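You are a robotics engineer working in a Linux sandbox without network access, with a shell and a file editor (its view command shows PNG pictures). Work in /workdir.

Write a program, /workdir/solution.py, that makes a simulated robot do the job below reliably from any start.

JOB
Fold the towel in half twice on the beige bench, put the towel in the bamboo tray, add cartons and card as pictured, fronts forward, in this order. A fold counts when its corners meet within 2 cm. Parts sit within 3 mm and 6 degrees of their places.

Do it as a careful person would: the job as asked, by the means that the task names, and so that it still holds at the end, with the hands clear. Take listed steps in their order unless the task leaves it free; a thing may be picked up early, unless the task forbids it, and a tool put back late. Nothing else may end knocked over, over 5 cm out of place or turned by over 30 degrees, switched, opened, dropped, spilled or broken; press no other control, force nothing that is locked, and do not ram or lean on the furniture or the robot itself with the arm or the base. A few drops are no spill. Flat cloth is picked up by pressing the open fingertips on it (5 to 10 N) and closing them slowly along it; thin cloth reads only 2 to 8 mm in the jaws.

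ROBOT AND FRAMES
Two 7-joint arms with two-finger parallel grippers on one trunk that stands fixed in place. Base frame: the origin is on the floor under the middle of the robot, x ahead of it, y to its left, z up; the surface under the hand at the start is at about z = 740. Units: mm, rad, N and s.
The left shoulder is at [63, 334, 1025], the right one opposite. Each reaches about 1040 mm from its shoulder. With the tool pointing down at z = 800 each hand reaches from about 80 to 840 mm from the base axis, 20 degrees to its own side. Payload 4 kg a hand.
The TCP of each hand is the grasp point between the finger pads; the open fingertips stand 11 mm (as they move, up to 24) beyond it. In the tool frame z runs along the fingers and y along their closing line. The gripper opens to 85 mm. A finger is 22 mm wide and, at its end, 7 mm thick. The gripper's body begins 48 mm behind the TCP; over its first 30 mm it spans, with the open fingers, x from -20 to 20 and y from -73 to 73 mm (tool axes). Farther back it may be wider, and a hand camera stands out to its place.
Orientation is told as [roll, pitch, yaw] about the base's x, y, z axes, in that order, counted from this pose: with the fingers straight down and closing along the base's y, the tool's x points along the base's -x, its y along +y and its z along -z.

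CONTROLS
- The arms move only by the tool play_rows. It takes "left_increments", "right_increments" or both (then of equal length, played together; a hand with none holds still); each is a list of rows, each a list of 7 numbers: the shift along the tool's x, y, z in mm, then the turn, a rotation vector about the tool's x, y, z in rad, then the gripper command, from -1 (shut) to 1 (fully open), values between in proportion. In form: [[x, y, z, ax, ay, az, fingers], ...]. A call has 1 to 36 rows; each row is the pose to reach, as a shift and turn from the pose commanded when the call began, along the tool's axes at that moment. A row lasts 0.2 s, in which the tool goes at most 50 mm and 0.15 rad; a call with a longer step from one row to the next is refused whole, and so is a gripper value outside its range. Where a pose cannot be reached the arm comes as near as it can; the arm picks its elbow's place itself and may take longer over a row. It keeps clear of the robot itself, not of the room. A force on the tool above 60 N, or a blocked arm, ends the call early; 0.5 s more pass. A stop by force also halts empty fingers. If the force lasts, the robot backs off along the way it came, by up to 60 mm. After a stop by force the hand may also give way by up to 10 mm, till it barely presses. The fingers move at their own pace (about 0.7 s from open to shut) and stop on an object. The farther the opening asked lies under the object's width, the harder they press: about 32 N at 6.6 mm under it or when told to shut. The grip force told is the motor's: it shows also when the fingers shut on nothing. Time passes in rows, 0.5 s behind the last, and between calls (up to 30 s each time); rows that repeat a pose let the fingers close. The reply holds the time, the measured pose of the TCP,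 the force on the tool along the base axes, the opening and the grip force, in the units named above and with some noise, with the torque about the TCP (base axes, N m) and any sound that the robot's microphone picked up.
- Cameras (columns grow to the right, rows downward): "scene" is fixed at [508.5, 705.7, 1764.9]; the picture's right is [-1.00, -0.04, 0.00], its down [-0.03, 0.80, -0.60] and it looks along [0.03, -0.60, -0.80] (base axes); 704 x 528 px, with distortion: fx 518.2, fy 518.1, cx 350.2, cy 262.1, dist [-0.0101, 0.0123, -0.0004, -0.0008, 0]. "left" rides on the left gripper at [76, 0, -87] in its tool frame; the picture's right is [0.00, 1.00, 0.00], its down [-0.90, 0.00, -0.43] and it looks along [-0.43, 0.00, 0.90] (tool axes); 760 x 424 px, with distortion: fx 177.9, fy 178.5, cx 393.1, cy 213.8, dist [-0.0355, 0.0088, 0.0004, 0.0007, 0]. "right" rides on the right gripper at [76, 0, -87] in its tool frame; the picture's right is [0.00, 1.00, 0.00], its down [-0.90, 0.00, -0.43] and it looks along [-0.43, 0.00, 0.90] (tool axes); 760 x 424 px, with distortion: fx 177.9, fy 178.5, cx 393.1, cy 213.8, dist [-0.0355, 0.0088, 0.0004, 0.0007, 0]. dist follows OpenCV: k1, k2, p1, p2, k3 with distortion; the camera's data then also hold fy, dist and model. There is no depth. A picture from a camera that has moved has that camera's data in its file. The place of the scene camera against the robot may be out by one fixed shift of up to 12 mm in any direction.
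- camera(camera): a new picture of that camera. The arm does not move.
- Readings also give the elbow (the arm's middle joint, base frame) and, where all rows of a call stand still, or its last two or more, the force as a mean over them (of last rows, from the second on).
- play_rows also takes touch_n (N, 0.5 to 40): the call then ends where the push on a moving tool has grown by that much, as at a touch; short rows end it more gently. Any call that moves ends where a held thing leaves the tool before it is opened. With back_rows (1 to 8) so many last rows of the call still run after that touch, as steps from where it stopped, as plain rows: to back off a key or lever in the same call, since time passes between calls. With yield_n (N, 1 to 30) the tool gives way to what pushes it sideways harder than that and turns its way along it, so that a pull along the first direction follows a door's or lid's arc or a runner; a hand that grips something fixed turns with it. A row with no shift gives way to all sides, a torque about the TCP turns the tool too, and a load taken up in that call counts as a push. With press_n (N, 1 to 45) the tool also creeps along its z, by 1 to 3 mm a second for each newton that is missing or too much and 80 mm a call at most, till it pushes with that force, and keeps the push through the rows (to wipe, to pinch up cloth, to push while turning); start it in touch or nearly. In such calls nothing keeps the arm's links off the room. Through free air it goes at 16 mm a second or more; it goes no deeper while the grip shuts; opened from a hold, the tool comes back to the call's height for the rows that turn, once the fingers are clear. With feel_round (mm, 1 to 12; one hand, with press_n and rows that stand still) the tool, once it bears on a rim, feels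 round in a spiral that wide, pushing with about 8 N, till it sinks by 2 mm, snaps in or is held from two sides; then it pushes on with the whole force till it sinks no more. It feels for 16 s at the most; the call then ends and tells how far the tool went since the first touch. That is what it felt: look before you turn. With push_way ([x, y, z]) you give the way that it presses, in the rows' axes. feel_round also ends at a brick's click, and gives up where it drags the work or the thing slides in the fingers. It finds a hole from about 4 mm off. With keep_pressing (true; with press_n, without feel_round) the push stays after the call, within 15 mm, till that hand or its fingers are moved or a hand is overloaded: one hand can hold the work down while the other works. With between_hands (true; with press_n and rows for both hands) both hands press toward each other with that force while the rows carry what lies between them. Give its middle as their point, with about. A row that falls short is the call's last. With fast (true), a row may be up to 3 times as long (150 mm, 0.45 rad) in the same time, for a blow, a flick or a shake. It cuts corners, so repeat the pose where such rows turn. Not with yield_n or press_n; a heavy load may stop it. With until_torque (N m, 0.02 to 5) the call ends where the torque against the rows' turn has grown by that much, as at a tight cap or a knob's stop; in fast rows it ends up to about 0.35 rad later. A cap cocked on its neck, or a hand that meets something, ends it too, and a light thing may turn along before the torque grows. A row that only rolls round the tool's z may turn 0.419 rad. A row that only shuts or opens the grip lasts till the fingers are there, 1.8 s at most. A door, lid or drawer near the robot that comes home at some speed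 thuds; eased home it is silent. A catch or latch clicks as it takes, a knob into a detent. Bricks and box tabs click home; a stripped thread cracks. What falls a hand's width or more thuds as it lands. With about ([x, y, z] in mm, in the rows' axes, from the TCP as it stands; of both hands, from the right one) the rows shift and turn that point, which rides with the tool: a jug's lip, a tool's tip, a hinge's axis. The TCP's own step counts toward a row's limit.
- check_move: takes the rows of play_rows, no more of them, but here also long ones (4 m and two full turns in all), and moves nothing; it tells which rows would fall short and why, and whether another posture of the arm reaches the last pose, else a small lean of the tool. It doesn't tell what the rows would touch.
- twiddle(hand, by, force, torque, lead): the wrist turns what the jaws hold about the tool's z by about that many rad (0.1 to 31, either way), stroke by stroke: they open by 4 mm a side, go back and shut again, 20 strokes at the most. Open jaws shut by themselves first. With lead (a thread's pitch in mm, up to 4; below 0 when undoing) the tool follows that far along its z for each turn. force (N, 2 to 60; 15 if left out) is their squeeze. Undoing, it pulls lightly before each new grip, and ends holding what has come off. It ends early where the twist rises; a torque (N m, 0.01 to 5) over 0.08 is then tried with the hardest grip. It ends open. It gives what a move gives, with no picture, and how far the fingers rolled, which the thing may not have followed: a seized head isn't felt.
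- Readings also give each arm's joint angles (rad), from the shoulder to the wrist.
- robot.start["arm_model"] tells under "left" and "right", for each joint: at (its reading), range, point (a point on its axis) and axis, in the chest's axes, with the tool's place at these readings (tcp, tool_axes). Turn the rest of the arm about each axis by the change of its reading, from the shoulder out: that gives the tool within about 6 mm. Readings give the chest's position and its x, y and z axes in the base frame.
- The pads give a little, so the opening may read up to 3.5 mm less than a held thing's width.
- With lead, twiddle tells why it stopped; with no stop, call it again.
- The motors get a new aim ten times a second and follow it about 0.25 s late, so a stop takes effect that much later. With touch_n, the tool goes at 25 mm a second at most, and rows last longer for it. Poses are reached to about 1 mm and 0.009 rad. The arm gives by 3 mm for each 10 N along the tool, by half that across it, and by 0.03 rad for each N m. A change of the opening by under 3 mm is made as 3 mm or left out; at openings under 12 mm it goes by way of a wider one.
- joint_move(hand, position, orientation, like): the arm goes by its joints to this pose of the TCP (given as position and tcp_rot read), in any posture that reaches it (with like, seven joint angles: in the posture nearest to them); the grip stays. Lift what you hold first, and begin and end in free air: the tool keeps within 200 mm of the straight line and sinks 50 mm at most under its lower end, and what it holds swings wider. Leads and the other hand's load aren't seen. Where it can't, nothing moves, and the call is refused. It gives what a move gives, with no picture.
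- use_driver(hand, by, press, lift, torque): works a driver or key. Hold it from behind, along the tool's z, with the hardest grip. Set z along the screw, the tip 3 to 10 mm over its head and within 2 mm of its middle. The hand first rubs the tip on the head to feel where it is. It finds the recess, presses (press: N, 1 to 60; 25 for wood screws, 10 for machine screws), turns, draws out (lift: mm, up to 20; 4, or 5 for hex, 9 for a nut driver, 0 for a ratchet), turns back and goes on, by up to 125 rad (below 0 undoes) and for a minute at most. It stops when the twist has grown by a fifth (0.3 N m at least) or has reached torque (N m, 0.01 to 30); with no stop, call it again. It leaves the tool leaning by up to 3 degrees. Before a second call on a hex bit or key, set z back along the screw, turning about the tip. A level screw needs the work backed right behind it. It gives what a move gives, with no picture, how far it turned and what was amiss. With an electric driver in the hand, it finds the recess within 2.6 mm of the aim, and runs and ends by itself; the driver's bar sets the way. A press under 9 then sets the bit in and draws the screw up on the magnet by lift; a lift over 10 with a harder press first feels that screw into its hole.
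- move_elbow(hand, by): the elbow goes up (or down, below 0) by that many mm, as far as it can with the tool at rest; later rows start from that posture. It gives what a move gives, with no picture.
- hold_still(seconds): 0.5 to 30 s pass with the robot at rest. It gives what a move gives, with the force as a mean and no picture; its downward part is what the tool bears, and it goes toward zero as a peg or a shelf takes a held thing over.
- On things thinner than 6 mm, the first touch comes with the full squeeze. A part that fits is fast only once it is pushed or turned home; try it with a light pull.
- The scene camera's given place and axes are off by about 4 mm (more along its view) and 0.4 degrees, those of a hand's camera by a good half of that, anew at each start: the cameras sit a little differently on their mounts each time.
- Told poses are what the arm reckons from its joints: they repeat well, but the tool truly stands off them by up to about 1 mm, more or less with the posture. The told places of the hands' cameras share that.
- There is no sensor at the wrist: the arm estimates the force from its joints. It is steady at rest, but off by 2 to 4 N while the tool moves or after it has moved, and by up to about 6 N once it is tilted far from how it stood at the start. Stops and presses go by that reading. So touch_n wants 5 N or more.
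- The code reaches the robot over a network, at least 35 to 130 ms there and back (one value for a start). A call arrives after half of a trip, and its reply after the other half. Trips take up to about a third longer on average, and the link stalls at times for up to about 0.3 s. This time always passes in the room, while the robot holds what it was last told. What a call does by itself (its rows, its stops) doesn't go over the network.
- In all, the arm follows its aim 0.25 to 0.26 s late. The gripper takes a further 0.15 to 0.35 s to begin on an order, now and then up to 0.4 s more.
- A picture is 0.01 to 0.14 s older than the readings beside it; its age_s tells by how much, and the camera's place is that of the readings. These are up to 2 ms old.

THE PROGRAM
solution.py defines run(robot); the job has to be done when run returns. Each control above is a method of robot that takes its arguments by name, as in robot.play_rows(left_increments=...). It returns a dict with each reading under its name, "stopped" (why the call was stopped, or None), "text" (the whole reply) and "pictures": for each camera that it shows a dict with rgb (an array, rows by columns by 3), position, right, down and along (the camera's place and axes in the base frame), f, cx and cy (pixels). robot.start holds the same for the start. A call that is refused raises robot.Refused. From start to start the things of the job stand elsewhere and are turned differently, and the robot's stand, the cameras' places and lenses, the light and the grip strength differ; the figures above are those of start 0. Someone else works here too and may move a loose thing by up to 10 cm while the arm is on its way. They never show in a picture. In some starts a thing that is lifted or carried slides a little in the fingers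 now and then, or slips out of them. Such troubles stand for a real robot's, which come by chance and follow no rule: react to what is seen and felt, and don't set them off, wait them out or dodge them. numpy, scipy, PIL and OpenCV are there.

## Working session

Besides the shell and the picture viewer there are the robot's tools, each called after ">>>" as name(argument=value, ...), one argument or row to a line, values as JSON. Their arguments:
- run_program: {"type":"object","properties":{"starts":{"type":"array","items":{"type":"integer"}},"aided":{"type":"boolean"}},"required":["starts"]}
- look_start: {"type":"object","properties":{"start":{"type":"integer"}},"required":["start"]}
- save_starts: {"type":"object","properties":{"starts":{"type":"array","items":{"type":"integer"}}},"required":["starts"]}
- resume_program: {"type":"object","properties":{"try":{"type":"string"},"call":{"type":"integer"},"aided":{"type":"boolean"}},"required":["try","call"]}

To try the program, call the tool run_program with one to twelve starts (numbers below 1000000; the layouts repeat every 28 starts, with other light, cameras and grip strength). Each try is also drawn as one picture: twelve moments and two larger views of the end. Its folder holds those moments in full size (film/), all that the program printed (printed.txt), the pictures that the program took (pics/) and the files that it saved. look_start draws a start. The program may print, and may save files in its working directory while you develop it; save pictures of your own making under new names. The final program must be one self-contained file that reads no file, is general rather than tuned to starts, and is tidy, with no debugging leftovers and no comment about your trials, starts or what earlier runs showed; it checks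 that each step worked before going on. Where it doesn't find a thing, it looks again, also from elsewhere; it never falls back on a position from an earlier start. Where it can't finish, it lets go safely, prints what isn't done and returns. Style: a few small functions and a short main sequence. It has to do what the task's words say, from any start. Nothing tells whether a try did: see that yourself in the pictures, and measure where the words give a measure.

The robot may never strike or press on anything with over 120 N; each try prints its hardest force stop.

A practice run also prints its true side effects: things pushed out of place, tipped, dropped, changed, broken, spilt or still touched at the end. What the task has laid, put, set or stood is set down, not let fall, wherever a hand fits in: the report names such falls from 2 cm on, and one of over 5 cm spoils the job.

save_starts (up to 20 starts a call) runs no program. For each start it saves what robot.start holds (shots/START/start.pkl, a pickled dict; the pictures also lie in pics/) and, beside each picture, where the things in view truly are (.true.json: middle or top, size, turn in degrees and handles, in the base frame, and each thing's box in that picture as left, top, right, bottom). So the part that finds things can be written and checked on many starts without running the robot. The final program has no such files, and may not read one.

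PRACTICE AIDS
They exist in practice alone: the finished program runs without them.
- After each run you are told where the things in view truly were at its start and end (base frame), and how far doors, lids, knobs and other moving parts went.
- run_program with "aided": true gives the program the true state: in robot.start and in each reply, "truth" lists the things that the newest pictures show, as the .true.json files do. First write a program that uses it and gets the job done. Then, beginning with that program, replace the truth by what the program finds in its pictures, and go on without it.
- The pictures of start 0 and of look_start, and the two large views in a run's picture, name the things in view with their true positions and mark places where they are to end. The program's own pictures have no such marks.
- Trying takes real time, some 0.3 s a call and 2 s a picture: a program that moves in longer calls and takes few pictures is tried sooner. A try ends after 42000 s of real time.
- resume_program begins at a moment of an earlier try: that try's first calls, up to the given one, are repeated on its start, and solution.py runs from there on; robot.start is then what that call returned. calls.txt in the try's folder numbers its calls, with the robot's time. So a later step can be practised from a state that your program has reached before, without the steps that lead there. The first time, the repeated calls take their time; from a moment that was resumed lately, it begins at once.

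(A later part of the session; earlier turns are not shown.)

>>> run_program(
  starts=[0,1,4,5,7,9,12,15,16,17,21,23],
  aided=true,
)

```text
start 0: the program ran to its end; ended at 30 s after 14 calls; force stops 0; side effects: face towel is still touched; picture: runs/018_start0/film.png
truly, at the start (base frame, mm): towel middle [617.0, 112.0, 743.0], its own corners [[423.0, 222.0, 745.0], [506.0, -81.0, 743.0], [812.0, 5.0, 743.0], [728.0, 306.0, 743.0]], 100% lying open; beige bench top [815.0, -30.0, 740.0], turned -90.0 degrees; bamboo tray top [573.0, -252.0, 745.0], turned -90.0 degrees; price card middle [474.0, -442.0, 776.0], turned 169.0 degrees; small cream carton middle [756.0, -421.0, 785.0], turned 124.0 degrees; large wash carton middle [592.0, -397.0, 807.0], turned -86.0 degrees; price card rest middle [474.0, -442.0, 751.0], turned 169.0 degrees; bamboo tray middle [594.0, -252.0, 755.0], turned -90.0 degrees
truly, at the end (base frame, mm): towel middle [776.0, 135.0, 834.0], its own corners [[775.0, 297.0, 760.0], [769.0, -16.0, 748.0], [778.0, -29.0, 777.0], [790.0, 288.0, 761.0]], 8% lying open; beige bench top [815.0, -30.0, 740.0], turned -90.0 degrees; bamboo tray top [573.0, -252.0, 745.0], turned -90.0 degrees; price card middle [474.0, -442.0, 776.0], turned 169.0 degrees; large wash carton middle [592.0, -397.0, 807.0], turned -86.0 degrees; leaflet middle [1002.0, -109.0, 873.0], turned -99.0 degrees; bamboo tray middle [594.0, -252.0, 755.0], turned -90.0 degrees
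NOT DONE a pose was not reached

start 1: the program ran to its end; ended at 126 s after 43 calls; force stops 0; side effects: face towel is still touched; picture: runs/018_start1/film.png
truly, at the start (base frame, mm): towel middle [524.0, 121.0, 743.0], its own corners [[333.0, 235.0, 745.0], [408.0, -69.0, 743.0], [716.0, 8.0, 743.0], [640.0, 312.0, 743.0]], 100% lying open; beige bench top [715.0, -30.0, 740.0], turned -90.0 degrees; bamboo tray top [473.0, -252.0, 745.0], turned -90.0 degrees; price card middle [403.0, -424.0, 776.0], turned 172.0 degrees; small cream carton middle [722.0, -379.0, 785.0], turned 31.0 degrees; large wash carton middle [497.0, -431.0, 807.0], turned 138.0 degrees; price card rest middle [403.0, -424.0, 751.0], turned 172.0 degrees; header card middle [715.0, -689.0, 841.0], turned 0.0 degrees; bamboo tray middle [494.0, -252.0, 755.0], turned -90.0 degrees; lane divider middle [715.0, -730.0, 798.0], turned 0.0 degrees; card rest middle [715.0, -710.0, 755.0], turned 0.0 degrees; new bud box middle [630.0, -835.0, 778.0], turned -86.0 degrees
truly, at the end (base frame, mm): towel middle [410.0, 39.0, 756.0], its own corners [[487.0, 119.0, 745.0], [471.0, 137.0, 743.0], [486.0, 95.0, 743.0], [472.0, 116.0, 756.0]], 21% lying open; beige bench top [715.0, -30.0, 740.0], turned -90.0 degrees; bamboo tray top [473.0, -252.0, 745.0], turned -90.0 degrees; price card middle [403.0, -424.0, 776.0], turned 172.0 degrees; small cream carton middle [722.0, -379.0, 785.0], turned 31.0 degrees; large wash carton middle [497.0, -431.0, 807.0], turned 138.0 degrees; bamboo tray middle [494.0, -252.0, 755.0], turned -90.0 degrees; price card rest middle [403.0, -424.0, 751.0], turned 172.0 degrees
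NOT DONE the controller broke the call off; the robot may have moved

start 4: the program ran to its end; ended at 109 s after 51 calls; force stops 0; side effects: none; picture: runs/018_start4/film.png
truly, at the start (base frame, mm): towel middle [578.0, 143.0, 743.0], its own corners [[384.0, 252.0, 745.0], [468.0, -51.0, 743.0], [772.0, 36.0, 747.0], [688.0, 337.0, 743.0]], 100% lying open; beige bench top [715.0, 20.0, 740.0], turned -90.0 degrees; bamboo tray top [473.0, -202.0, 745.0], turned -90.0 degrees; price card middle [404.0, -374.0, 776.0], turned -147.0 degrees; small cream carton middle [732.0, -422.0, 785.0], turned -94.0 degrees; large wash carton middle [579.0, -371.0, 807.0], turned -95.0 degrees; new bud box middle [630.0, -785.0, 778.0], turned -86.0 degrees; bamboo tray middle [494.0, -202.0, 755.0], turned -90.0 degrees; header card middle [715.0, -639.0, 841.0], turned 0.0 degrees; price card rest middle [404.0, -374.0, 751.0], turned -147.0 degrees
truly, at the end (base frame, mm): towel middle [453.0, -198.0, 761.0], its own corners [[499.0, -108.0, 761.0], [479.0, -103.0, 773.0], [528.0, -113.0, 748.0], [511.0, -113.0, 763.0]], 25% lying open; beige bench top [715.0, 20.0, 740.0], turned -90.0 degrees; bamboo tray top [473.0, -202.0, 745.0], turned -90.0 degrees; price card middle [404.0, -374.0, 776.0], turned -147.0 degrees; small cream carton middle [732.0, -422.0, 785.0], turned -94.0 degrees; large wash carton middle [579.0, -371.0, 807.0], turned -95.0 degrees; bamboo tray middle [493.0, -202.0, 755.0], turned -90.0 degrees; price card rest middle [404.0, -374.0, 751.0], turned -147.0 degrees; leaflet middle [900.0, -143.0, 873.0], turned -74.0 degrees

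start 5: the program ran to its end; ended at 47 s after 23 calls; force stops 0; side effects: none; picture: runs/018_start5/film.png
truly, at the start (base frame, mm): towel middle [650.0, 209.0, 743.0], its own corners [[480.0, 353.0, 745.0], [505.0, 40.0, 743.0], [822.0, 67.0, 743.0], [795.0, 379.0, 743.0]], 100% lying open; beige bench top [865.0, 20.0, 740.0], turned -90.0 degrees; bamboo tray top [623.0, -202.0, 745.0], turned -90.0 degrees; price card middle [555.0, -375.0, 776.0], turned 157.0 degrees; small cream carton middle [759.0, -373.0, 785.0], turned 21.0 degrees; large wash carton middle [654.0, -386.0, 807.0], turned -5.0 degrees
truly, at the end (base frame, mm): towel middle [560.0, 186.0, 746.0], its own corners [[633.0, 346.0, 743.0], [633.0, 30.0, 743.0], [622.0, 20.0, 749.0], [643.0, 338.0, 747.0]], 52% lying open; beige bench top [865.0, 20.0, 740.0], turned -90.0 degrees; bamboo tray top [623.0, -202.0, 745.0], turned -90.0 degrees; price card middle [555.0, -375.0, 776.0], turned 157.0 degrees; small cream carton middle [759.0, -373.0, 785.0], turned 21.0 degrees; large wash carton middle [654.0, -386.0, 807.0], turned -5.0 degrees; bamboo tray middle [644.0, -202.0, 755.0], turned -90.0 degrees
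NOT DONE a pose was not reached

start 7: the program ran to its end; ended at 57 s after 29 calls; force stops 0; side effects: face towel is still touched; picture: runs/018_start7/film.png
truly, at the start (base frame, mm): towel middle [504.0, 204.0, 743.0], its own corners [[318.0, 326.0, 745.0], [381.0, 18.0, 743.0], [692.0, 84.0, 743.0], [627.0, 390.0, 743.0]], 100% lying open; beige bench top [665.0, 20.0, 740.0], turned -90.0 degrees; bamboo tray top [423.0, -202.0, 745.0], turned -90.0 degrees; price card middle [328.0, -382.0, 776.0], turned -167.0 degrees; small cream carton middle [472.0, -424.0, 785.0], turned -136.0 degrees; large wash carton middle [609.0, -399.0, 807.0], turned -103.0 degrees; new bud box middle [580.0, -785.0, 778.0], turned -86.0 degrees; bamboo tray middle [444.0, -202.0, 755.0], turned -90.0 degrees; leaflet middle [865.0, -66.0, 873.0], turned -78.0 degrees; header card middle [665.0, -639.0, 841.0], turned 0.0 degrees
truly, at the end (base frame, mm): towel middle [416.0, 324.0, 834.0], its own corners [[484.0, 349.0, 754.0], [491.0, 321.0, 753.0], [491.0, 314.0, 757.0], [497.0, 356.0, 782.0]], 10% lying open; beige bench top [665.0, 20.0, 740.0], turned -90.0 degrees; bamboo tray top [423.0, -202.0, 745.0], turned -90.0 degrees; price card middle [328.0, -382.0, 776.0], turned -167.0 degrees; small cream carton middle [472.0, -424.0, 785.0], turned -136.0 degrees; large wash carton middle [609.0, -399.0, 807.0], turned -103.0 degrees
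NOT DONE a pose was not reached

start 9: the program ran to its end; ended at 58 s after 29 calls; force stops 0; side effects: face towel is still touched; picture: runs/018_start9/film.png
truly, at the start (base frame, mm): towel middle [494.0, 117.0, 743.0], its own corners [[324.0, 260.0, 745.0], [350.0, -53.0, 743.0], [667.0, -24.0, 743.0], [638.0, 288.0, 743.0]], 100% lying open; beige bench top [665.0, -80.0, 740.0], turned -90.0 degrees; bamboo tray top [423.0, -302.0, 745.0], turned -90.0 degrees; price card middle [330.0, -455.0, 776.0], turned -166.0 degrees; small cream carton middle [513.0, -485.0, 785.0], turned -134.0 degrees; large wash carton middle [638.0, -426.0, 807.0], turned 122.0 degrees; price card rest middle [330.0, -455.0, 751.0], turned -166.0 degrees; bamboo tray middle [444.0, -302.0, 755.0], turned -90.0 degrees; header card middle [665.0, -739.0, 841.0], turned 0.0 degrees; lane divider middle [665.0, -780.0, 798.0], turned 0.0 degrees; card rest middle [665.0, -760.0, 755.0], turned 0.0 degrees
truly, at the end (base frame, mm): towel middle [418.0, 324.0, 834.0], its own corners [[487.0, 327.0, 752.0], [494.0, 320.0, 753.0], [488.0, 313.0, 757.0], [504.0, 349.0, 780.0]], 8% lying open; beige bench top [665.0, -80.0, 740.0], turned -90.0 degrees; bamboo tray top [423.0, -302.0, 745.0], turned -90.0 degrees; price card middle [330.0, -455.0, 776.0], turned -166.0 degrees; small cream carton middle [513.0, -485.0, 785.0], turned -134.0 degrees; large wash carton middle [638.0, -426.0, 807.0], turned 122.0 degrees
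NOT DONE a pose was not reached

start 12: the program ran to its end; ended at 103 s after 50 calls; force stops 0; side effects: none; picture: runs/018_start12/film.png
truly, at the start (base frame, mm): towel middle [494.0, 146.0, 743.0], its own corners [[363.0, 326.0, 745.0], [312.0, 16.0, 743.0], [626.0, -33.0, 743.0], [675.0, 276.0, 743.0]], 100% lying open; beige bench top [665.0, -30.0, 740.0], turned -90.0 degrees; bamboo tray top [423.0, -252.0, 745.0], turned -90.0 degrees; price card middle [341.0, -418.0, 776.0], turned -166.0 degrees; small cream carton middle [630.0, -483.0, 785.0], turned 64.0 degrees; large wash carton middle [448.0, -439.0, 807.0], turned 95.0 degrees; header card middle [665.0, -689.0, 841.0], turned 0.0 degrees; lane divider middle [665.0, -730.0, 798.0], turned 0.0 degrees; card rest middle [665.0, -710.0, 755.0], turned 0.0 degrees; price card rest middle [341.0, -418.0, 751.0], turned -166.0 degrees; bamboo tray middle [444.0, -252.0, 755.0], turned -90.0 degrees; new bud box middle [580.0, -835.0, 778.0], turned -86.0 degrees; new bud box middle [668.0, -835.0, 778.0], turned 93.0 degrees; new bud box middle [756.0, -835.0, 778.0], turned -96.0 degrees
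truly, at the end (base frame, mm): towel middle [415.0, -248.0, 761.0], its own corners [[470.0, -156.0, 758.0], [474.0, -164.0, 753.0], [489.0, -167.0, 748.0], [477.0, -169.0, 765.0]], 24% lying open; beige bench top [665.0, -30.0, 740.0], turned -90.0 degrees; bamboo tray top [423.0, -252.0, 745.0], turned -90.0 degrees; price card middle [341.0, -418.0, 776.0], turned -166.0 degrees; small cream carton middle [630.0, -483.0, 785.0], turned 64.0 degrees; large wash carton middle [448.0, -439.0, 807.0], turned 95.0 degrees; bamboo tray middle [443.0, -252.0, 755.0], turned -90.0 degrees; price card rest middle [341.0, -418.0, 751.0], turned -166.0 degrees; leaflet middle [803.0, -136.0, 873.0], turned -89.0 degrees

start 15: the program ran to its end; ended at 61 s after 29 calls; force stops 0; side effects: face towel is still touched; picture: runs/018_start15/film.png
truly, at the start (base frame, mm): towel middle [677.0, 185.0, 743.0], its own corners [[532.0, 354.0, 745.0], [508.0, 41.0, 743.0], [825.0, 18.0, 743.0], [847.0, 330.0, 743.0]], 100% lying open; beige bench top [865.0, 20.0, 740.0], turned -90.0 degrees; bamboo tray top [623.0, -202.0, 745.0], turned -90.0 degrees; price card middle [544.0, -380.0, 776.0], turned -177.0 degrees; small cream carton middle [765.0, -378.0, 785.0], turned -124.0 degrees; large wash carton middle [665.0, -380.0, 807.0], turned -45.0 degrees; bamboo tray middle [644.0, -202.0, 755.0], turned -90.0 degrees
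truly, at the end (base frame, mm): towel middle [562.0, 372.0, 830.0], its own corners [[638.0, 374.0, 751.0], [646.0, 368.0, 753.0], [631.0, 359.0, 753.0], [644.0, 382.0, 777.0]], 8% lying open; beige bench top [865.0, 20.0, 740.0], turned -90.0 degrees; bamboo tray top [623.0, -202.0, 745.0], turned -90.0 degrees; price card middle [544.0, -380.0, 776.0], turned -177.0 degrees; small cream carton middle [765.0, -378.0, 785.0], turned -124.0 degrees; large wash carton middle [665.0, -380.0, 807.0], turned -45.0 degrees
NOT DONE a pose was not reached

start 16: the program ran to its end; ended at 112 s after 50 calls; force stops 0; side effects: none; picture: runs/018_start16/film.png
truly, at the start (base frame, mm): towel middle [487.0, 307.0, 743.0], its own corners [[293.0, 415.0, 745.0], [377.0, 113.0, 743.0], [683.0, 200.0, 743.0], [597.0, 501.0, 743.0]], 100% lying open; beige bench top [665.0, 120.0, 740.0], turned -90.0 degrees; bamboo tray top [423.0, -102.0, 745.0], turned -90.0 degrees; price card middle [314.0, -299.0, 776.0], turned 179.0 degrees; small cream carton middle [660.0, -177.0, 785.0], turned -142.0 degrees; large wash carton middle [526.0, -267.0, 807.0], turned 1.0 degrees; bamboo tray middle [444.0, -102.0, 755.0], turned -90.0 degrees; price card rest middle [314.0, -299.0, 751.0], turned 179.0 degrees; header card middle [665.0, -539.0, 841.0], turned 0.0 degrees
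truly, at the end (base frame, mm): towel middle [415.0, -103.0, 762.0], its own corners [[478.0, -22.0, 757.0], [461.0, -5.0, 755.0], [497.0, -29.0, 748.0], [487.0, -36.0, 763.0]], 23% lying open; beige bench top [665.0, 120.0, 740.0], turned -90.0 degrees; bamboo tray top [423.0, -102.0, 745.0], turned -90.0 degrees; price card middle [314.0, -299.0, 776.0], turned 179.0 degrees; small cream carton middle [660.0, -177.0, 785.0], turned -142.0 degrees; large wash carton middle [526.0, -267.0, 807.0], turned 1.0 degrees; bamboo tray middle [443.0, -102.0, 755.0], turned -90.0 degrees; price card rest middle [314.0, -299.0, 751.0], turned 179.0 degrees

start 17: the program ran to its end; ended at 55 s after 29 calls; force stops 0; side effects: face towel is still touched; picture: runs/018_start17/film.png
truly, at the start (base frame, mm): towel middle [606.0, 210.0, 743.0], its own corners [[485.0, 396.0, 745.0], [419.0, 89.0, 743.0], [730.0, 25.0, 743.0], [794.0, 331.0, 743.0]], 100% lying open; beige bench top [765.0, 70.0, 740.0], turned -90.0 degrees; bamboo tray top [523.0, -152.0, 745.0], turned -90.0 degrees; price card middle [428.0, -338.0, 776.0], turned 175.0 degrees; small cream carton middle [555.0, -330.0, 785.0], turned 86.0 degrees; large wash carton middle [639.0, -322.0, 807.0], turned 101.0 degrees; price card rest middle [428.0, -338.0, 751.0], turned 175.0 degrees; bamboo tray middle [544.0, -152.0, 755.0], turned -90.0 degrees
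truly, at the end (base frame, mm): towel middle [462.0, 336.0, 833.0], its own corners [[534.0, 336.0, 756.0], [539.0, 329.0, 757.0], [543.0, 322.0, 762.0], [544.0, 348.0, 772.0]], 8% lying open; beige bench top [765.0, 70.0, 740.0], turned -90.0 degrees; bamboo tray top [523.0, -152.0, 745.0], turned -90.0 degrees; price card middle [428.0, -338.0, 776.0], turned 175.0 degrees; small cream carton middle [555.0, -330.0, 785.0], turned 86.0 degrees; large wash carton middle [639.0, -322.0, 807.0], turned 101.0 degrees
NOT DONE a pose was not reached

start 21: the program ran to its end; ended at 60 s after 30 calls; force stops 0; side effects: face towel is still touched; picture: runs/018_start21/film.png
truly, at the start (base frame, mm): towel middle [448.0, 75.0, 743.0], its own corners [[290.0, 231.0, 745.0], [291.0, -83.0, 743.0], [609.0, -80.0, 743.0], [606.0, 233.0, 743.0]], 100% lying open; beige bench top [665.0, -30.0, 740.0], turned -90.0 degrees; bamboo tray top [423.0, -252.0, 745.0], turned -90.0 degrees; price card middle [313.0, -409.0, 776.0], turned -176.0 degrees; small cream carton middle [763.0, -422.0, 785.0], turned 20.0 degrees; large wash carton middle [449.0, -456.0, 807.0], turned 78.0 degrees; header card middle [665.0, -689.0, 841.0], turned 0.0 degrees; card rest middle [665.0, -710.0, 755.0], turned 0.0 degrees; price card rest middle [313.0, -409.0, 751.0], turned -176.0 degrees; bamboo tray middle [444.0, -252.0, 755.0], turned -90.0 degrees; new bud box middle [580.0, -835.0, 778.0], turned -86.0 degrees; new bud box middle [668.0, -835.0, 778.0], turned 93.0 degrees; new bud box middle [756.0, -835.0, 778.0], turned -96.0 degrees
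truly, at the end (base frame, mm): towel middle [417.0, 321.0, 834.0], its own corners [[484.0, 318.0, 752.0], [490.0, 312.0, 753.0], [498.0, 304.0, 767.0], [496.0, 333.0, 771.0]], 8% lying open; beige bench top [665.0, -30.0, 740.0], turned -90.0 degrees; bamboo tray top [423.0, -252.0, 745.0], turned -90.0 degrees; price card middle [313.0, -409.0, 776.0], turned -176.0 degrees; small cream carton middle [763.0, -422.0, 785.0], turned 20.0 degrees; large wash carton middle [449.0, -456.0, 807.0], turned 78.0 degrees
NOT DONE a pose was not reached

start 23: the program ran to its end; ended at 50 s after 28 calls; force stops 0; side effects: face towel is still touched; picture: runs/018_start23/film.png
truly, at the start (base frame, mm): towel middle [612.0, 263.0, 743.0], its own corners [[449.0, 414.0, 745.0], [460.0, 101.0, 743.0], [777.0, 113.0, 743.0], [765.0, 426.0, 743.0]], 100% lying open; beige bench top [765.0, 120.0, 740.0], turned -90.0 degrees; bamboo tray top [523.0, -102.0, 745.0], turned -90.0 degrees; price card middle [431.0, -292.0, 776.0], turned 169.0 degrees; small cream carton middle [548.0, -267.0, 785.0], turned -158.0 degrees; large wash carton middle [704.0, -269.0, 807.0], turned 51.0 degrees; price card rest middle [431.0, -292.0, 751.0], turned 169.0 degrees; bamboo tray middle [544.0, -102.0, 755.0], turned -90.0 degrees; header card middle [765.0, -539.0, 841.0], turned 0.0 degrees
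truly, at the end (base frame, mm): towel middle [464.0, 382.0, 837.0], its own corners [[536.0, 368.0, 762.0], [538.0, 361.0, 763.0], [546.0, 353.0, 769.0], [545.0, 392.0, 772.0]], 10% lying open; beige bench top [765.0, 120.0, 740.0], turned -90.0 degrees; bamboo tray top [523.0, -102.0, 745.0], turned -90.0 degrees; price card middle [431.0, -292.0, 776.0], turned 169.0 degrees; small cream carton middle [548.0, -267.0, 785.0], turned -158.0 degrees; large wash carton middle [704.0, -269.0, 807.0], turned 51.0 degrees
NOT DONE a pose was not reached
```

```bash
cd /workdir && ls && ls src dev && cat src/a_motion.py
```

```text
build.sh
dev
dv.py
logs.sh
mont.py
ms.py
order.sh
pics
runs
shots
show.py
solution.py
src
start0
t_a.py
t_b.py
v
vis.py
dev:
d_towel_v1.py
e1.py
e10.py
e2.py
e3.py
e4.py
e5.py
e6.py
e7.py
e8.py
e9.py
f1.py
f2.py
g1.py
g2.py
lib0.py

src:
a_motion.py
b_vision.py
c_things.py
d_towel.py
dbg.py
e_items.py
"""Fold a towel twice, lay it in the tray, then stand two cartons and a price card in the tray."""
import copy

import cv2
import numpy as np
from scipy.spatial.transform import Rotation

X, Y, Z = np.eye(3)
BENCH = 740.0
CLEAR = 915.0
SHOULDER = {'left': np.array([63.0, 334.0, 1025.0]), 'right': np.array([63.0, -334.0, 1025.0])}
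SIDE = {'left': 1, 'right': -1}
WRIST_BACK = 310.0
FULL_REACH = 728.0
FINGERS_DOWN = np.diag([-1.0, 1.0, -1.0])


class Trouble(Exception):
    """A step that did not work."""


# ---------------------------------------------------------------- moving the arms
# A pose is [x, y, z, yaw, lean about base x, lean about base y, opening], in mm and degrees.
# A place is a 4 x 4 matrix.

def at(point, z):
    return np.array([point[0], point[1], z], float)


def heading(yaw):
    return np.array([np.cos(np.radians(yaw)), np.sin(np.radians(yaw)), 0.0])


def turned(degrees):
    return Rotation.from_rotvec(degrees, degrees=True).as_matrix()


def nearest_turn(angle, to, period=360.0):
    return angle - period * np.round((angle - to) / period)


def axes_of(pose):
    return turned([pose[4], pose[5], 0]) @ turned(Z * pose[3]) @ FINGERS_DOWN


def pose_of(point, yaw, opening, lean=(0, 0), tip=(0, 0, 0)):
    """The pose that puts the tool's point `tip` at `point`."""
    pose = np.array([*point, yaw, lean[0], lean[1], opening], float)
    pose[:3] -= axes_of(pose) @ tip
    return pose


def changed(pose, by=(0, 0, 0), z=None, opening=None):
    pose = np.array(pose, float)
    pose[:3] += by
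    pose[2] = pose[2] if z is None else z
    pose[6] = pose[6] if opening is None else opening
    return pose


def place_of(point, yaw=0.0, axes=None):
    place = np.eye(4)
    place[:3, :3] = turned(Z * yaw) if axes is None else axes
    place[:3, 3] = point
    return place


def carried(place, points):
    return np.asarray(points, float) @ place[:3, :3].T + place[:3, 3]


def yaw_of(place):
    return np.degrees(np.arctan2(place[1, 0], place[0, 0]))


def tool_place(pose):
    return place_of(pose[:3], axes=axes_of(pose))


def tool_pose(hand, place, opening, last_joint=0.0):
    """The pose for a place of the tool, its yaw wound as that angle of the last joint has it."""
    axes = place[:3, :3] @ FINGERS_DOWN
    normal = np.cross(Z, axes[:, 2])
    lean = normal / max(np.linalg.norm(normal), 1e-9) * np.degrees(np.arctan2(np.linalg.norm(normal), axes[2, 2]))
    outward = place[:3, 3] - SHOULDER[hand]
    wound = np.degrees(np.arctan2(outward[1], outward[0]) + SIDE[hand] * (np.pi - last_joint))
    return np.array([*place[:3, 3], nearest_turn(yaw_of(turned(-lean) @ axes), wound), lean[0], lean[1], opening])


def to_wrist(hand, pose):
    return pose[:3] - WRIST_BACK * axes_of(pose)[:, 2] - SHOULDER[hand]


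def stretch(hand, poses):
    return max(np.linalg.norm(to_wrist(hand, pose)) for pose in poses)


def within_reach(hand, pose, reach=FULL_REACH):
    """The pose, drawn level toward the shoulder as far as the arm's length asks."""
    wrist = to_wrist(hand, pose)
    spare = np.sqrt(reach ** 2 - wrist[2] ** 2) / np.linalg.norm(wrist[:2])
    return changed(pose, by=at(wrist, 0) * min(0.0, spare - 1))


class Arms:
    """Moves the hands through lists of poses and keeps the newest readings."""

    def __init__(self, robot):
        self.robot, self.reading = robot, dict(robot.start)
        self.opening = {hand: 85.0 for hand in SIDE}
        self.mount = {}

    def pose(self, hand):
        axes = Rotation.from_euler('xyz', self.reading[hand + '_tcp_rot']).as_matrix() @ FINGERS_DOWN
        place = place_of(self.reading[hand + '_position'], axes=axes)
        return tool_pose(hand, place, self.opening[hand], self.reading[hand + '_joint angles'][6])

    def width(self, hand):
        return self.reading[hand + '_gripper_width']

    def play(self, paths, step=45.0, **options):
        """Takes each hand through its poses; returns why the move ended early, or None."""
        rows = {hand: [self.pose(hand)] for hand in paths}
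        for leg in zip(*paths.values()):
            spans = [goal - rows[hand][-1] for hand, goal in zip(paths, leg)]
            count = max(max(np.linalg.norm(s[:3]) / step, np.linalg.norm(s[3:6]) / 7.0, 1) for s in spans)
            for hand, goal in zip(paths, leg):
                rows[hand] += list(np.linspace(rows[hand][-1], goal, int(np.ceil(count)) + 1)[1:])
        for first in range(1, len(rows[hand]), 36):
            part = {hand: [within_reach(hand, pose) for pose in path[first:first + 36]] for hand, path in rows.items()}
            try:
                self.reading.update(self.robot.play_rows(
                    **{hand + '_increments': self._increments(hand, path) for hand, path in part.items()}, **options))
            except self.robot.Refused as refusal:
                return str(refusal)
            self.opening.update({hand: path[-1][6] for hand, path in part.items()})
            if self.reading['stopped']:
                return self.reading['stopped']
            if 'press_n' not in options and any(np.abs(self.pose(hand) - path[-1]).max() > 8 for hand, path in part.items()):
                return 'a pose was not reached'
        return None

    def _increments(self, hand, path):
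        now = self.pose(hand)
        back = axes_of(now).T
        return [[*(back @ (pose[:3] - now[:3])).tolist(), *Rotation.from_matrix(back @ axes_of(pose)).as_rotvec().tolist(),
                 float(np.clip(pose[6] / 42.5 - 1, -1, 1))] for pose in path]

    def both(self, paths, **options):
        why = self.play(paths, **options)
        if why:
            raise Trouble(why)

    def move(self, hand, *poses, **options):
        self.both({hand: poses}, **options)

    def feel(self, hand, pose):
        """Moves slowly toward the pose, till the tool touches something; tells whether it did."""
        return self.play({hand: [pose]}, step=5, touch_n=6) is not None

    def grip(self, hand, opening):
        self.move(hand, changed(self.pose(hand), opening=opening))

    def travel(self, hand, pose):
        """Takes an empty hand up, over everything on the bench, and down to the pose."""
        now = self.pose(hand)
        self.move(hand, changed(now, z=max(now[2], CLEAR)), changed(pose, z=max(pose[2], CLEAR)), pose)

    def picture(self, camera):
        return self.robot.camera(camera=camera)['pictures'][camera]

    def view(self, hand):
        picture, pose = self.picture(hand), self.pose(hand)
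        if hand not in self.mount and self.width(hand) > 84:
            self.mount.update(camera_mount(hand, picture, pose))
        return View(picture, pose, self.mount.get(hand), self.width(hand))
```

```bash
cd /workdir && cat src/d_towel.py && cat dev/g2.py && cat src/dbg.py
```

```text
# ---------------------------------------------------------------- finding the towel
# The towel's origin is its middle on the bench, x the way that runs most nearly ahead.

TOWEL = np.array([317.0, 314.0])


def largest(mask):
    """The mask's largest patch, filled in."""
    contours = cv2.findContours(mask.astype(np.uint8), cv2.RETR_EXTERNAL, cv2.CHAIN_APPROX_NONE)[0]
    return cv2.drawContours(np.zeros(mask.shape, np.uint8), sorted(contours, key=cv2.contourArea)[-1:], -1, 1, cv2.FILLED)


def grown(mask, pixels):
    return cv2.dilate(mask, cv2.getStructuringElement(cv2.MORPH_ELLIPSE, (2 * pixels + 1,) * 2))


class Cloth:
    """The towel in a view: the tightest rectangle round it, how well it fills that, and its white stripes."""

    def __init__(self, view, height):
        points = grid(place_of(Z * (BENCH + height)), np.arange(150, 1100, 1.5), np.arange(-550, 750, 1.5))
        rgb = view.flat(view.without().rgb, points)
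        near = largest(grown((view.flat(view.colour('teal'), points) > 0.5).astype(np.uint8), 9))
        if near.sum() < 3000:
            raise Trouble('the towel is not in view')
        red, _, blue = cv2.split(rgb / np.nanmedian(rgb[grown(near, 6) > near], axis=0))
        mask = largest((blue - red > 0.19) & (near > 0))
        self.points, self.white = points[mask > 0], points[(mask > 0) & (red > 0.65)]
        self.whole = not np.isnan(red[grown(mask, 3) > 0]).any()
        middle, size, angle = cv2.minAreaRect(self.points[:, :2].astype(np.float32))
        self.place = place_of(at(middle, BENCH), nearest_turn(angle, 0, 90))
        self.size = np.ptp(carried(np.linalg.inv(self.place), self.points), axis=0)[:2] + 1
        self.fill = len(self.points) * 1.5 ** 2 / self.size.prod()


# ---------------------------------------------------------------- folding the towel and laying it in the tray

PARKED = {'left': pose_of([400, 540, 1020], 90, 85), 'right': pose_of([340, -540, 1020], -90, 85)}


def touching(hand, place, point, yaw, lean, opening, edge=0.0):
    """The pose with the fingertips, or their `edge` along tool x, at a point of the place; all in that place's axes."""
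    axes = turned(Y * lean[1]) @ turned(X * lean[0]) @ turned(Z * yaw) @ FINGERS_DOWN
    return tool_pose(hand, place @ place_of(point - axes @ [edge, 0, 23.5 - opening ** 2 / 580], axes=axes), opening)


def pressing(arms, paths, force):
    down = np.mean([-axes_of(arms.pose(hand))[2] for hand in paths], axis=0)
    arms.both(paths, press_n=force, push_way=down.tolist())


def pinch(arms, poses, force):
    """Presses the open fingertips on the cloth and closes them along it; returns the thinnest hold."""
    arms.both({hand: [pose] for hand, pose in poses.items()})
    for _ in range(3):
        pressing(arms, {hand: [arms.pose(hand)] * 5 for hand in poses}, force)
        if all(arms.reading[hand + '_ft_force'][2] > 0.7 * force for hand in poses):
            break
    wide = max(pose[6] for pose in poses.values())
    openings = [*np.linspace(wide, 14, int(np.ceil((wide - 14) / P['dg'])) + 1)[1:], 0, 0]
    pressing(arms, {hand: [changed(arms.pose(hand), opening=opening) for opening in openings] for hand in poses}, force)
    return min(arms.width(hand) for hand in poses)


class Fold:
    """How both hands hold the line of a fold, which is the y axis of a place: `span` from its middle
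    (below 0 with the left hand at -y), each leaning outward by its `splay`."""

    def __init__(self, span, splay, opening, force, thickness):
        self.span, self.splay, self.opening, self.force, self.thickness = span, splay, opening, force, thickness

    def pose(self, hand, place, ahead, height, opening, forward=0.0):
        side = SIDE[hand] * np.sign(self.span)
        return touching(hand, place, np.array([ahead, SIDE[hand] * self.span, height]), 90 * SIDE[hand],
                        (-side * self.splay[hand], -forward), opening, -11 * np.sign(self.span))

    def paths(self, place, *steps):
        return {hand: [self.pose(hand, place, *step) for step in steps] for hand in SIDE}


FIRST = Fold(132, {'left': 22, 'right': 22}, 32, 7, 5)
SECOND = Fold(-55, {'left': 10, 'right': 25}, 60, 10, 10)


def flat_towel(view, place):
    return fit([view.without()], [('teal', block(*np.outer(TOWEL, (-0.5, 0.5)), (0, 5)), True)], place, (10, 10, 0.1, 0, 0, 3))


def double(arms, fold, seen, goal, m):
    """Lifts the towel by the line of the fold and lays it down doubled, trailing it toward the goal's -x."""
    if pinch(arms, {hand: fold.pose(hand, seen[hand], m, fold.thickness + 4, fold.opening) for hand in SIDE}, fold.force) < 2:
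        raise Trouble('the towel was not pinched up')
    hang, top = 160 - fold.opening / 2, 2 * fold.thickness
    arms.both({hand: [fold.pose(hand, seen[hand], 0, hang + 40, 0), fold.pose(hand, goal, 260, hang + 30, 0, 28)] for hand in SIDE}, step=35)
    arms.picture('scene', 'hang')
    arms.both(fold.paths(goal, (210, hang + 7, 0, 28), (160, hang - 3, 0, 28), (125, hang - 17, 0, 22), (90, hang - 39, 0, 17),
                         (104 - hang, top + 5, 0, 10)), step=17)
    arms.picture('scene', 'laid')
    wide = 20 + top
    arms.both(fold.paths(goal, (104 - hang, top + 5, wide, 10), (-44, top + 27, wide), (-19, top + 27, wide), (-19, top + 5, wide),
                         (-49, top, wide), (-69, top - 2, wide), (-69, top + 20, wide)), step=14)
    arms.both({hand: [changed(arms.pose(hand), z=CLEAR)] for hand in SIDE})


def lay_in_tray(arms, stack, tray):
    """With the right hand, takes the folded towel near its closed corner and trails it into the tray."""
    def at_point(place, point, yaw, opening=0):
        return touching('right', place, np.array(point, float), yaw, P['lean'] * heading(yaw + 90), opening)

    q = P['q'] / 2 ** .5 - 78
    arms.travel('right', at_point(stack, (q, q, 100), -135, P['W']))
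    if pinch(arms, {'right': at_point(stack, (q, q, 26), -135, P['W'])}, P['F']) < 5:
        raise Trouble('not all layers of the towel were pinched up')
    arms.picture('scene', 'pinch3'); corners_now('pinch3')
    low = arms.pose('right')[2] - BENCH - 23.5
    way = [((-10, 160, 75), -100), ((0, 90, 75), -95), ((0, 20, 75), -110), ((q + 21, q + 21, 75), -135), ((q, q, low + 8), -135)]
    arms.move('right', changed(arms.pose('right'), z=805), *[at_point(tray, point, yaw) for point, yaw in way], step=15)
    pressing(arms, {'right': [arms.pose('right')] * 4}, 4)
    pressing(arms, {'right': [changed(arms.pose('right'), opening=opening) for opening in (30, 45, 70)]}, 4)
    arms.move('right', changed(arms.pose('right'), z=CLEAR), step=30)
traced('pinch')
def show(c): log('cloth', c.place[:2,3], '%.1f'%yaw_of(c.place), c.size, '%.2f'%c.fill, c.whole); return c
def over(p,z=250): return touching('left',place_of(at(p,740)),np.array([0,100.,z]),90,(-22,0),85)
def run(robot):
    V=variant(12); log('variant', V); a = Arms(robot); P['dg']=9
    W2,F2,span=[(60,10,55),(50,10,55),(70,10,55),(60,15,55),(60,10,62),(44,12,60)][V%6]
    P['q'],P['W'],P['F']=[(55,70,10),(55,85,10),(40,85,10),(55,70,18),(28,85,8),(70,85,15),(55,70,10),(55,85,18),(40,70,10),(45,60,15),(28,85,8),(70,85,10)][V]
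    SECOND.opening,SECOND.force,SECOND.span=W2,F2,-span; log('# par',W2,F2,span,P)
    try:
        a.both({'left': [over([520,180])], 'right': [pose_of(LOOKOUTS[0], -90, 85)]})
        tray,_ = find_tray(a)
        v=a.view('left'); c=show(Cloth(v,5))
        towel,share=flat_towel(v,c.place); log('towel',towel[:2,3],yaw_of(towel),share,TRUTH['towel']['centre'])
        xs=np.clip(tray[0,3]-60,415,560); y0=max(tray[1,3]+146,-20 if xs<520 else 30); strip=place_of([xs,y0+157,BENCH])
        a.both(FIRST.paths(towel,(0,150,85)))
        seen={h:flat_towel(a.view(h),towel)[0] for h in SIDE}
        double(a,FIRST,seen,strip,4)
        a.both({'right':[pose_of([xs-60,y0-120,960],-45,85)],'left':[over(strip[:2,3],170)]})
        c=show(Cloth(a.view('left'),8)); corners_now('fold1')
        line=c.place@place_of([0,0,0],90); goal=place_of([xs,y0+80,BENCH],90)
        a.move('left',SECOND.pose('left',line,0,150,85)); a.move('right',SECOND.pose('right',line,0,150,85))
        a.view('left'); a.view('right')
        double(a,SECOND,{h:line for h in SIDE},goal,3)
        a.move('right',pose_of([xs-60,y0-160,960],-90,85))
        a.travel('left',over(goal[:2,3],140))
        c=show(Cloth(a.view('left'),15)); corners_now('fold2')
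        a.move('left',PARKED['left'])
        for P['lean'] in (0,5,10,15,20,25):
            if stretch('right',[touching('right',c.place,np.array([-39,-39,z]),-135,P['lean']*heading(-45),0) for z in (28,100)])<722: break
        log('lean',P['lean'])
        lay_in_tray(a,c.place,tray)
        tray,v=find_tray(a,tray); c=show(Cloth(v,20)); corners_now('tray')
    except Trouble as t: print('NOT DONE', t)
    finally: save()


# ---- development overlay
import os, pickle, time, builtins
np.set_printoptions(precision=1, suppress=True, linewidth=220)
_log = open('log.txt', 'w'); _shots = []
def log(*a): builtins.print(*a, file=_log, flush=True)
def variant(n):
    for k in range(n):
        try:
            os.close(os.open('/tmp/variant_%d' % k, os.O_CREAT | os.O_EXCL)); return k
        except FileExistsError: pass
    return 0
def thing(T, name, key='centre'):
    T = T['truth'] if isinstance(T, dict) and 'truth' in T else T
    T = T.get('things', []) if isinstance(T, dict) else (T or [])
    return next((t for t in T if t['name'] == name and key in t), None)
_play, _TAG, TRUTH = Arms.play, [''], {}
def note_truth(r):
    T = r.get('truth'); T = T.get('things', []) if isinstance(T, dict) else (T or [])
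    for t in T: TRUTH[t['name'] + ('' if 'centre' in t else ' top')] = t
def _dplay(self, paths, step=45.0, **o):
    r = _play(self, paths, step, **o); L = self.reading; note_truth(L)
    extra = [l[:200] for l in L['text'].split('\n') if not l.startswith(('left_', 'right_', 'chest', 'clock')) and 'joints allow' not in l]
    log('  [%.0f]' % L['clock'], ' | '.join('%s %s e=%s F=%s w=%s ff=%s q7=%.1f q3=%.1f' % (h[0], np.round(self.pose(h)[:6]).astype(int).tolist(), np.round((self.pose(h) - paths[h][-1])[:6], 1).tolist(), L[h + '_ft_force'], L[h + '_gripper_width'], L[h + '_finger_force'], L[h + '_joint angles'][6], L[h + '_joint angles'][2]) for h in paths).replace(', ', ','), list(o), r or '', 'NOTE %s' % extra if extra else '')
    return r
def _dpicture(self, camera, tag=None):
    import sys
    r = self.robot.camera(camera=camera); note_truth(r); pic = r['pictures'][camera]
    tag = tag or sys._getframe(1).f_code.co_name + ':' + sys._getframe(2).f_code.co_name
    log('  pic', len(_shots), camera, tag)
    _shots.append(dict(tag=tag, cam=camera, pic=pic, truth=r.get('truth'), pose={h: self.pose(h) for h in SIDE}, width={h: self.width(h) for h in SIDE}))
    return pic
Arms.play, Arms.picture = _dplay, _dpicture
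def save():
    out = []
    for s in _shots:
        s = dict(s); s['pic'] = dict(s['pic']); s['pic']['rgb'] = cv2.imencode('.png', s['pic']['rgb'])[1]; out.append(s)
    pickle.dump(out, open('shots.pkl', 'wb'))
def note(*a): log('#', *a)
def traced(*names):
    def fmt(v):
        if isinstance(v, np.ndarray) and v.shape == (4, 4): return '<%.1f,%.1f,%.1f|%.1f>' % (*v[:3, 3], yaw_of(v))
        if isinstance(v, Item): return v.colour
        if isinstance(v, (tuple, list)): return '(' + ','.join(fmt(k) for k in v[:6]) + ')'
        if isinstance(v, (View, Arms)): return ''
        if isinstance(v, (float, np.floating)): return '%.2f' % v
        if isinstance(v, np.ndarray): return str(np.round(v, 2).tolist()).replace(', ', ',')[:200]
        return str(v)[:200]
    for n in names:
        def wrap(f, n=n):
            def g(*a, **k):
                try: r = f(*a, **k)
                except Trouble as t: log('!', n, str(t)[:150]); raise
                log('>', n, *[fmt(x) for x in a if isinstance(x, (Item, str))], '=', fmt(r)); return r
            return g
        if n in globals(): globals()[n] = wrap(globals()[n])
P = dict(m=2, dx=2, back=50, lean=0)
def corners_now(tag, ref=None):
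    T = TRUTH.get('towel')
    if not T or 'own_corners' not in T: log('GAP', tag, 'unknown'); return None
    O = np.array(T['own_corners'], float)
    if tag == 'fold1':
        log('GAP1 top-bottom right', (O[2] - O[1]).astype(int).tolist(), 'left', (O[3] - O[0]).astype(int).tolist(), 'at', O[0].astype(int).tolist(), 'top', T['top_z'])
    else:
        log('GAP', tag, '%.0f' % max(np.linalg.norm(p[:2] - q[:2]) for p in O for q in O), 'rel', (O - [*O[0, :2], 740]).astype(int).tolist(), 'top', T['top_z'])
    return O
```

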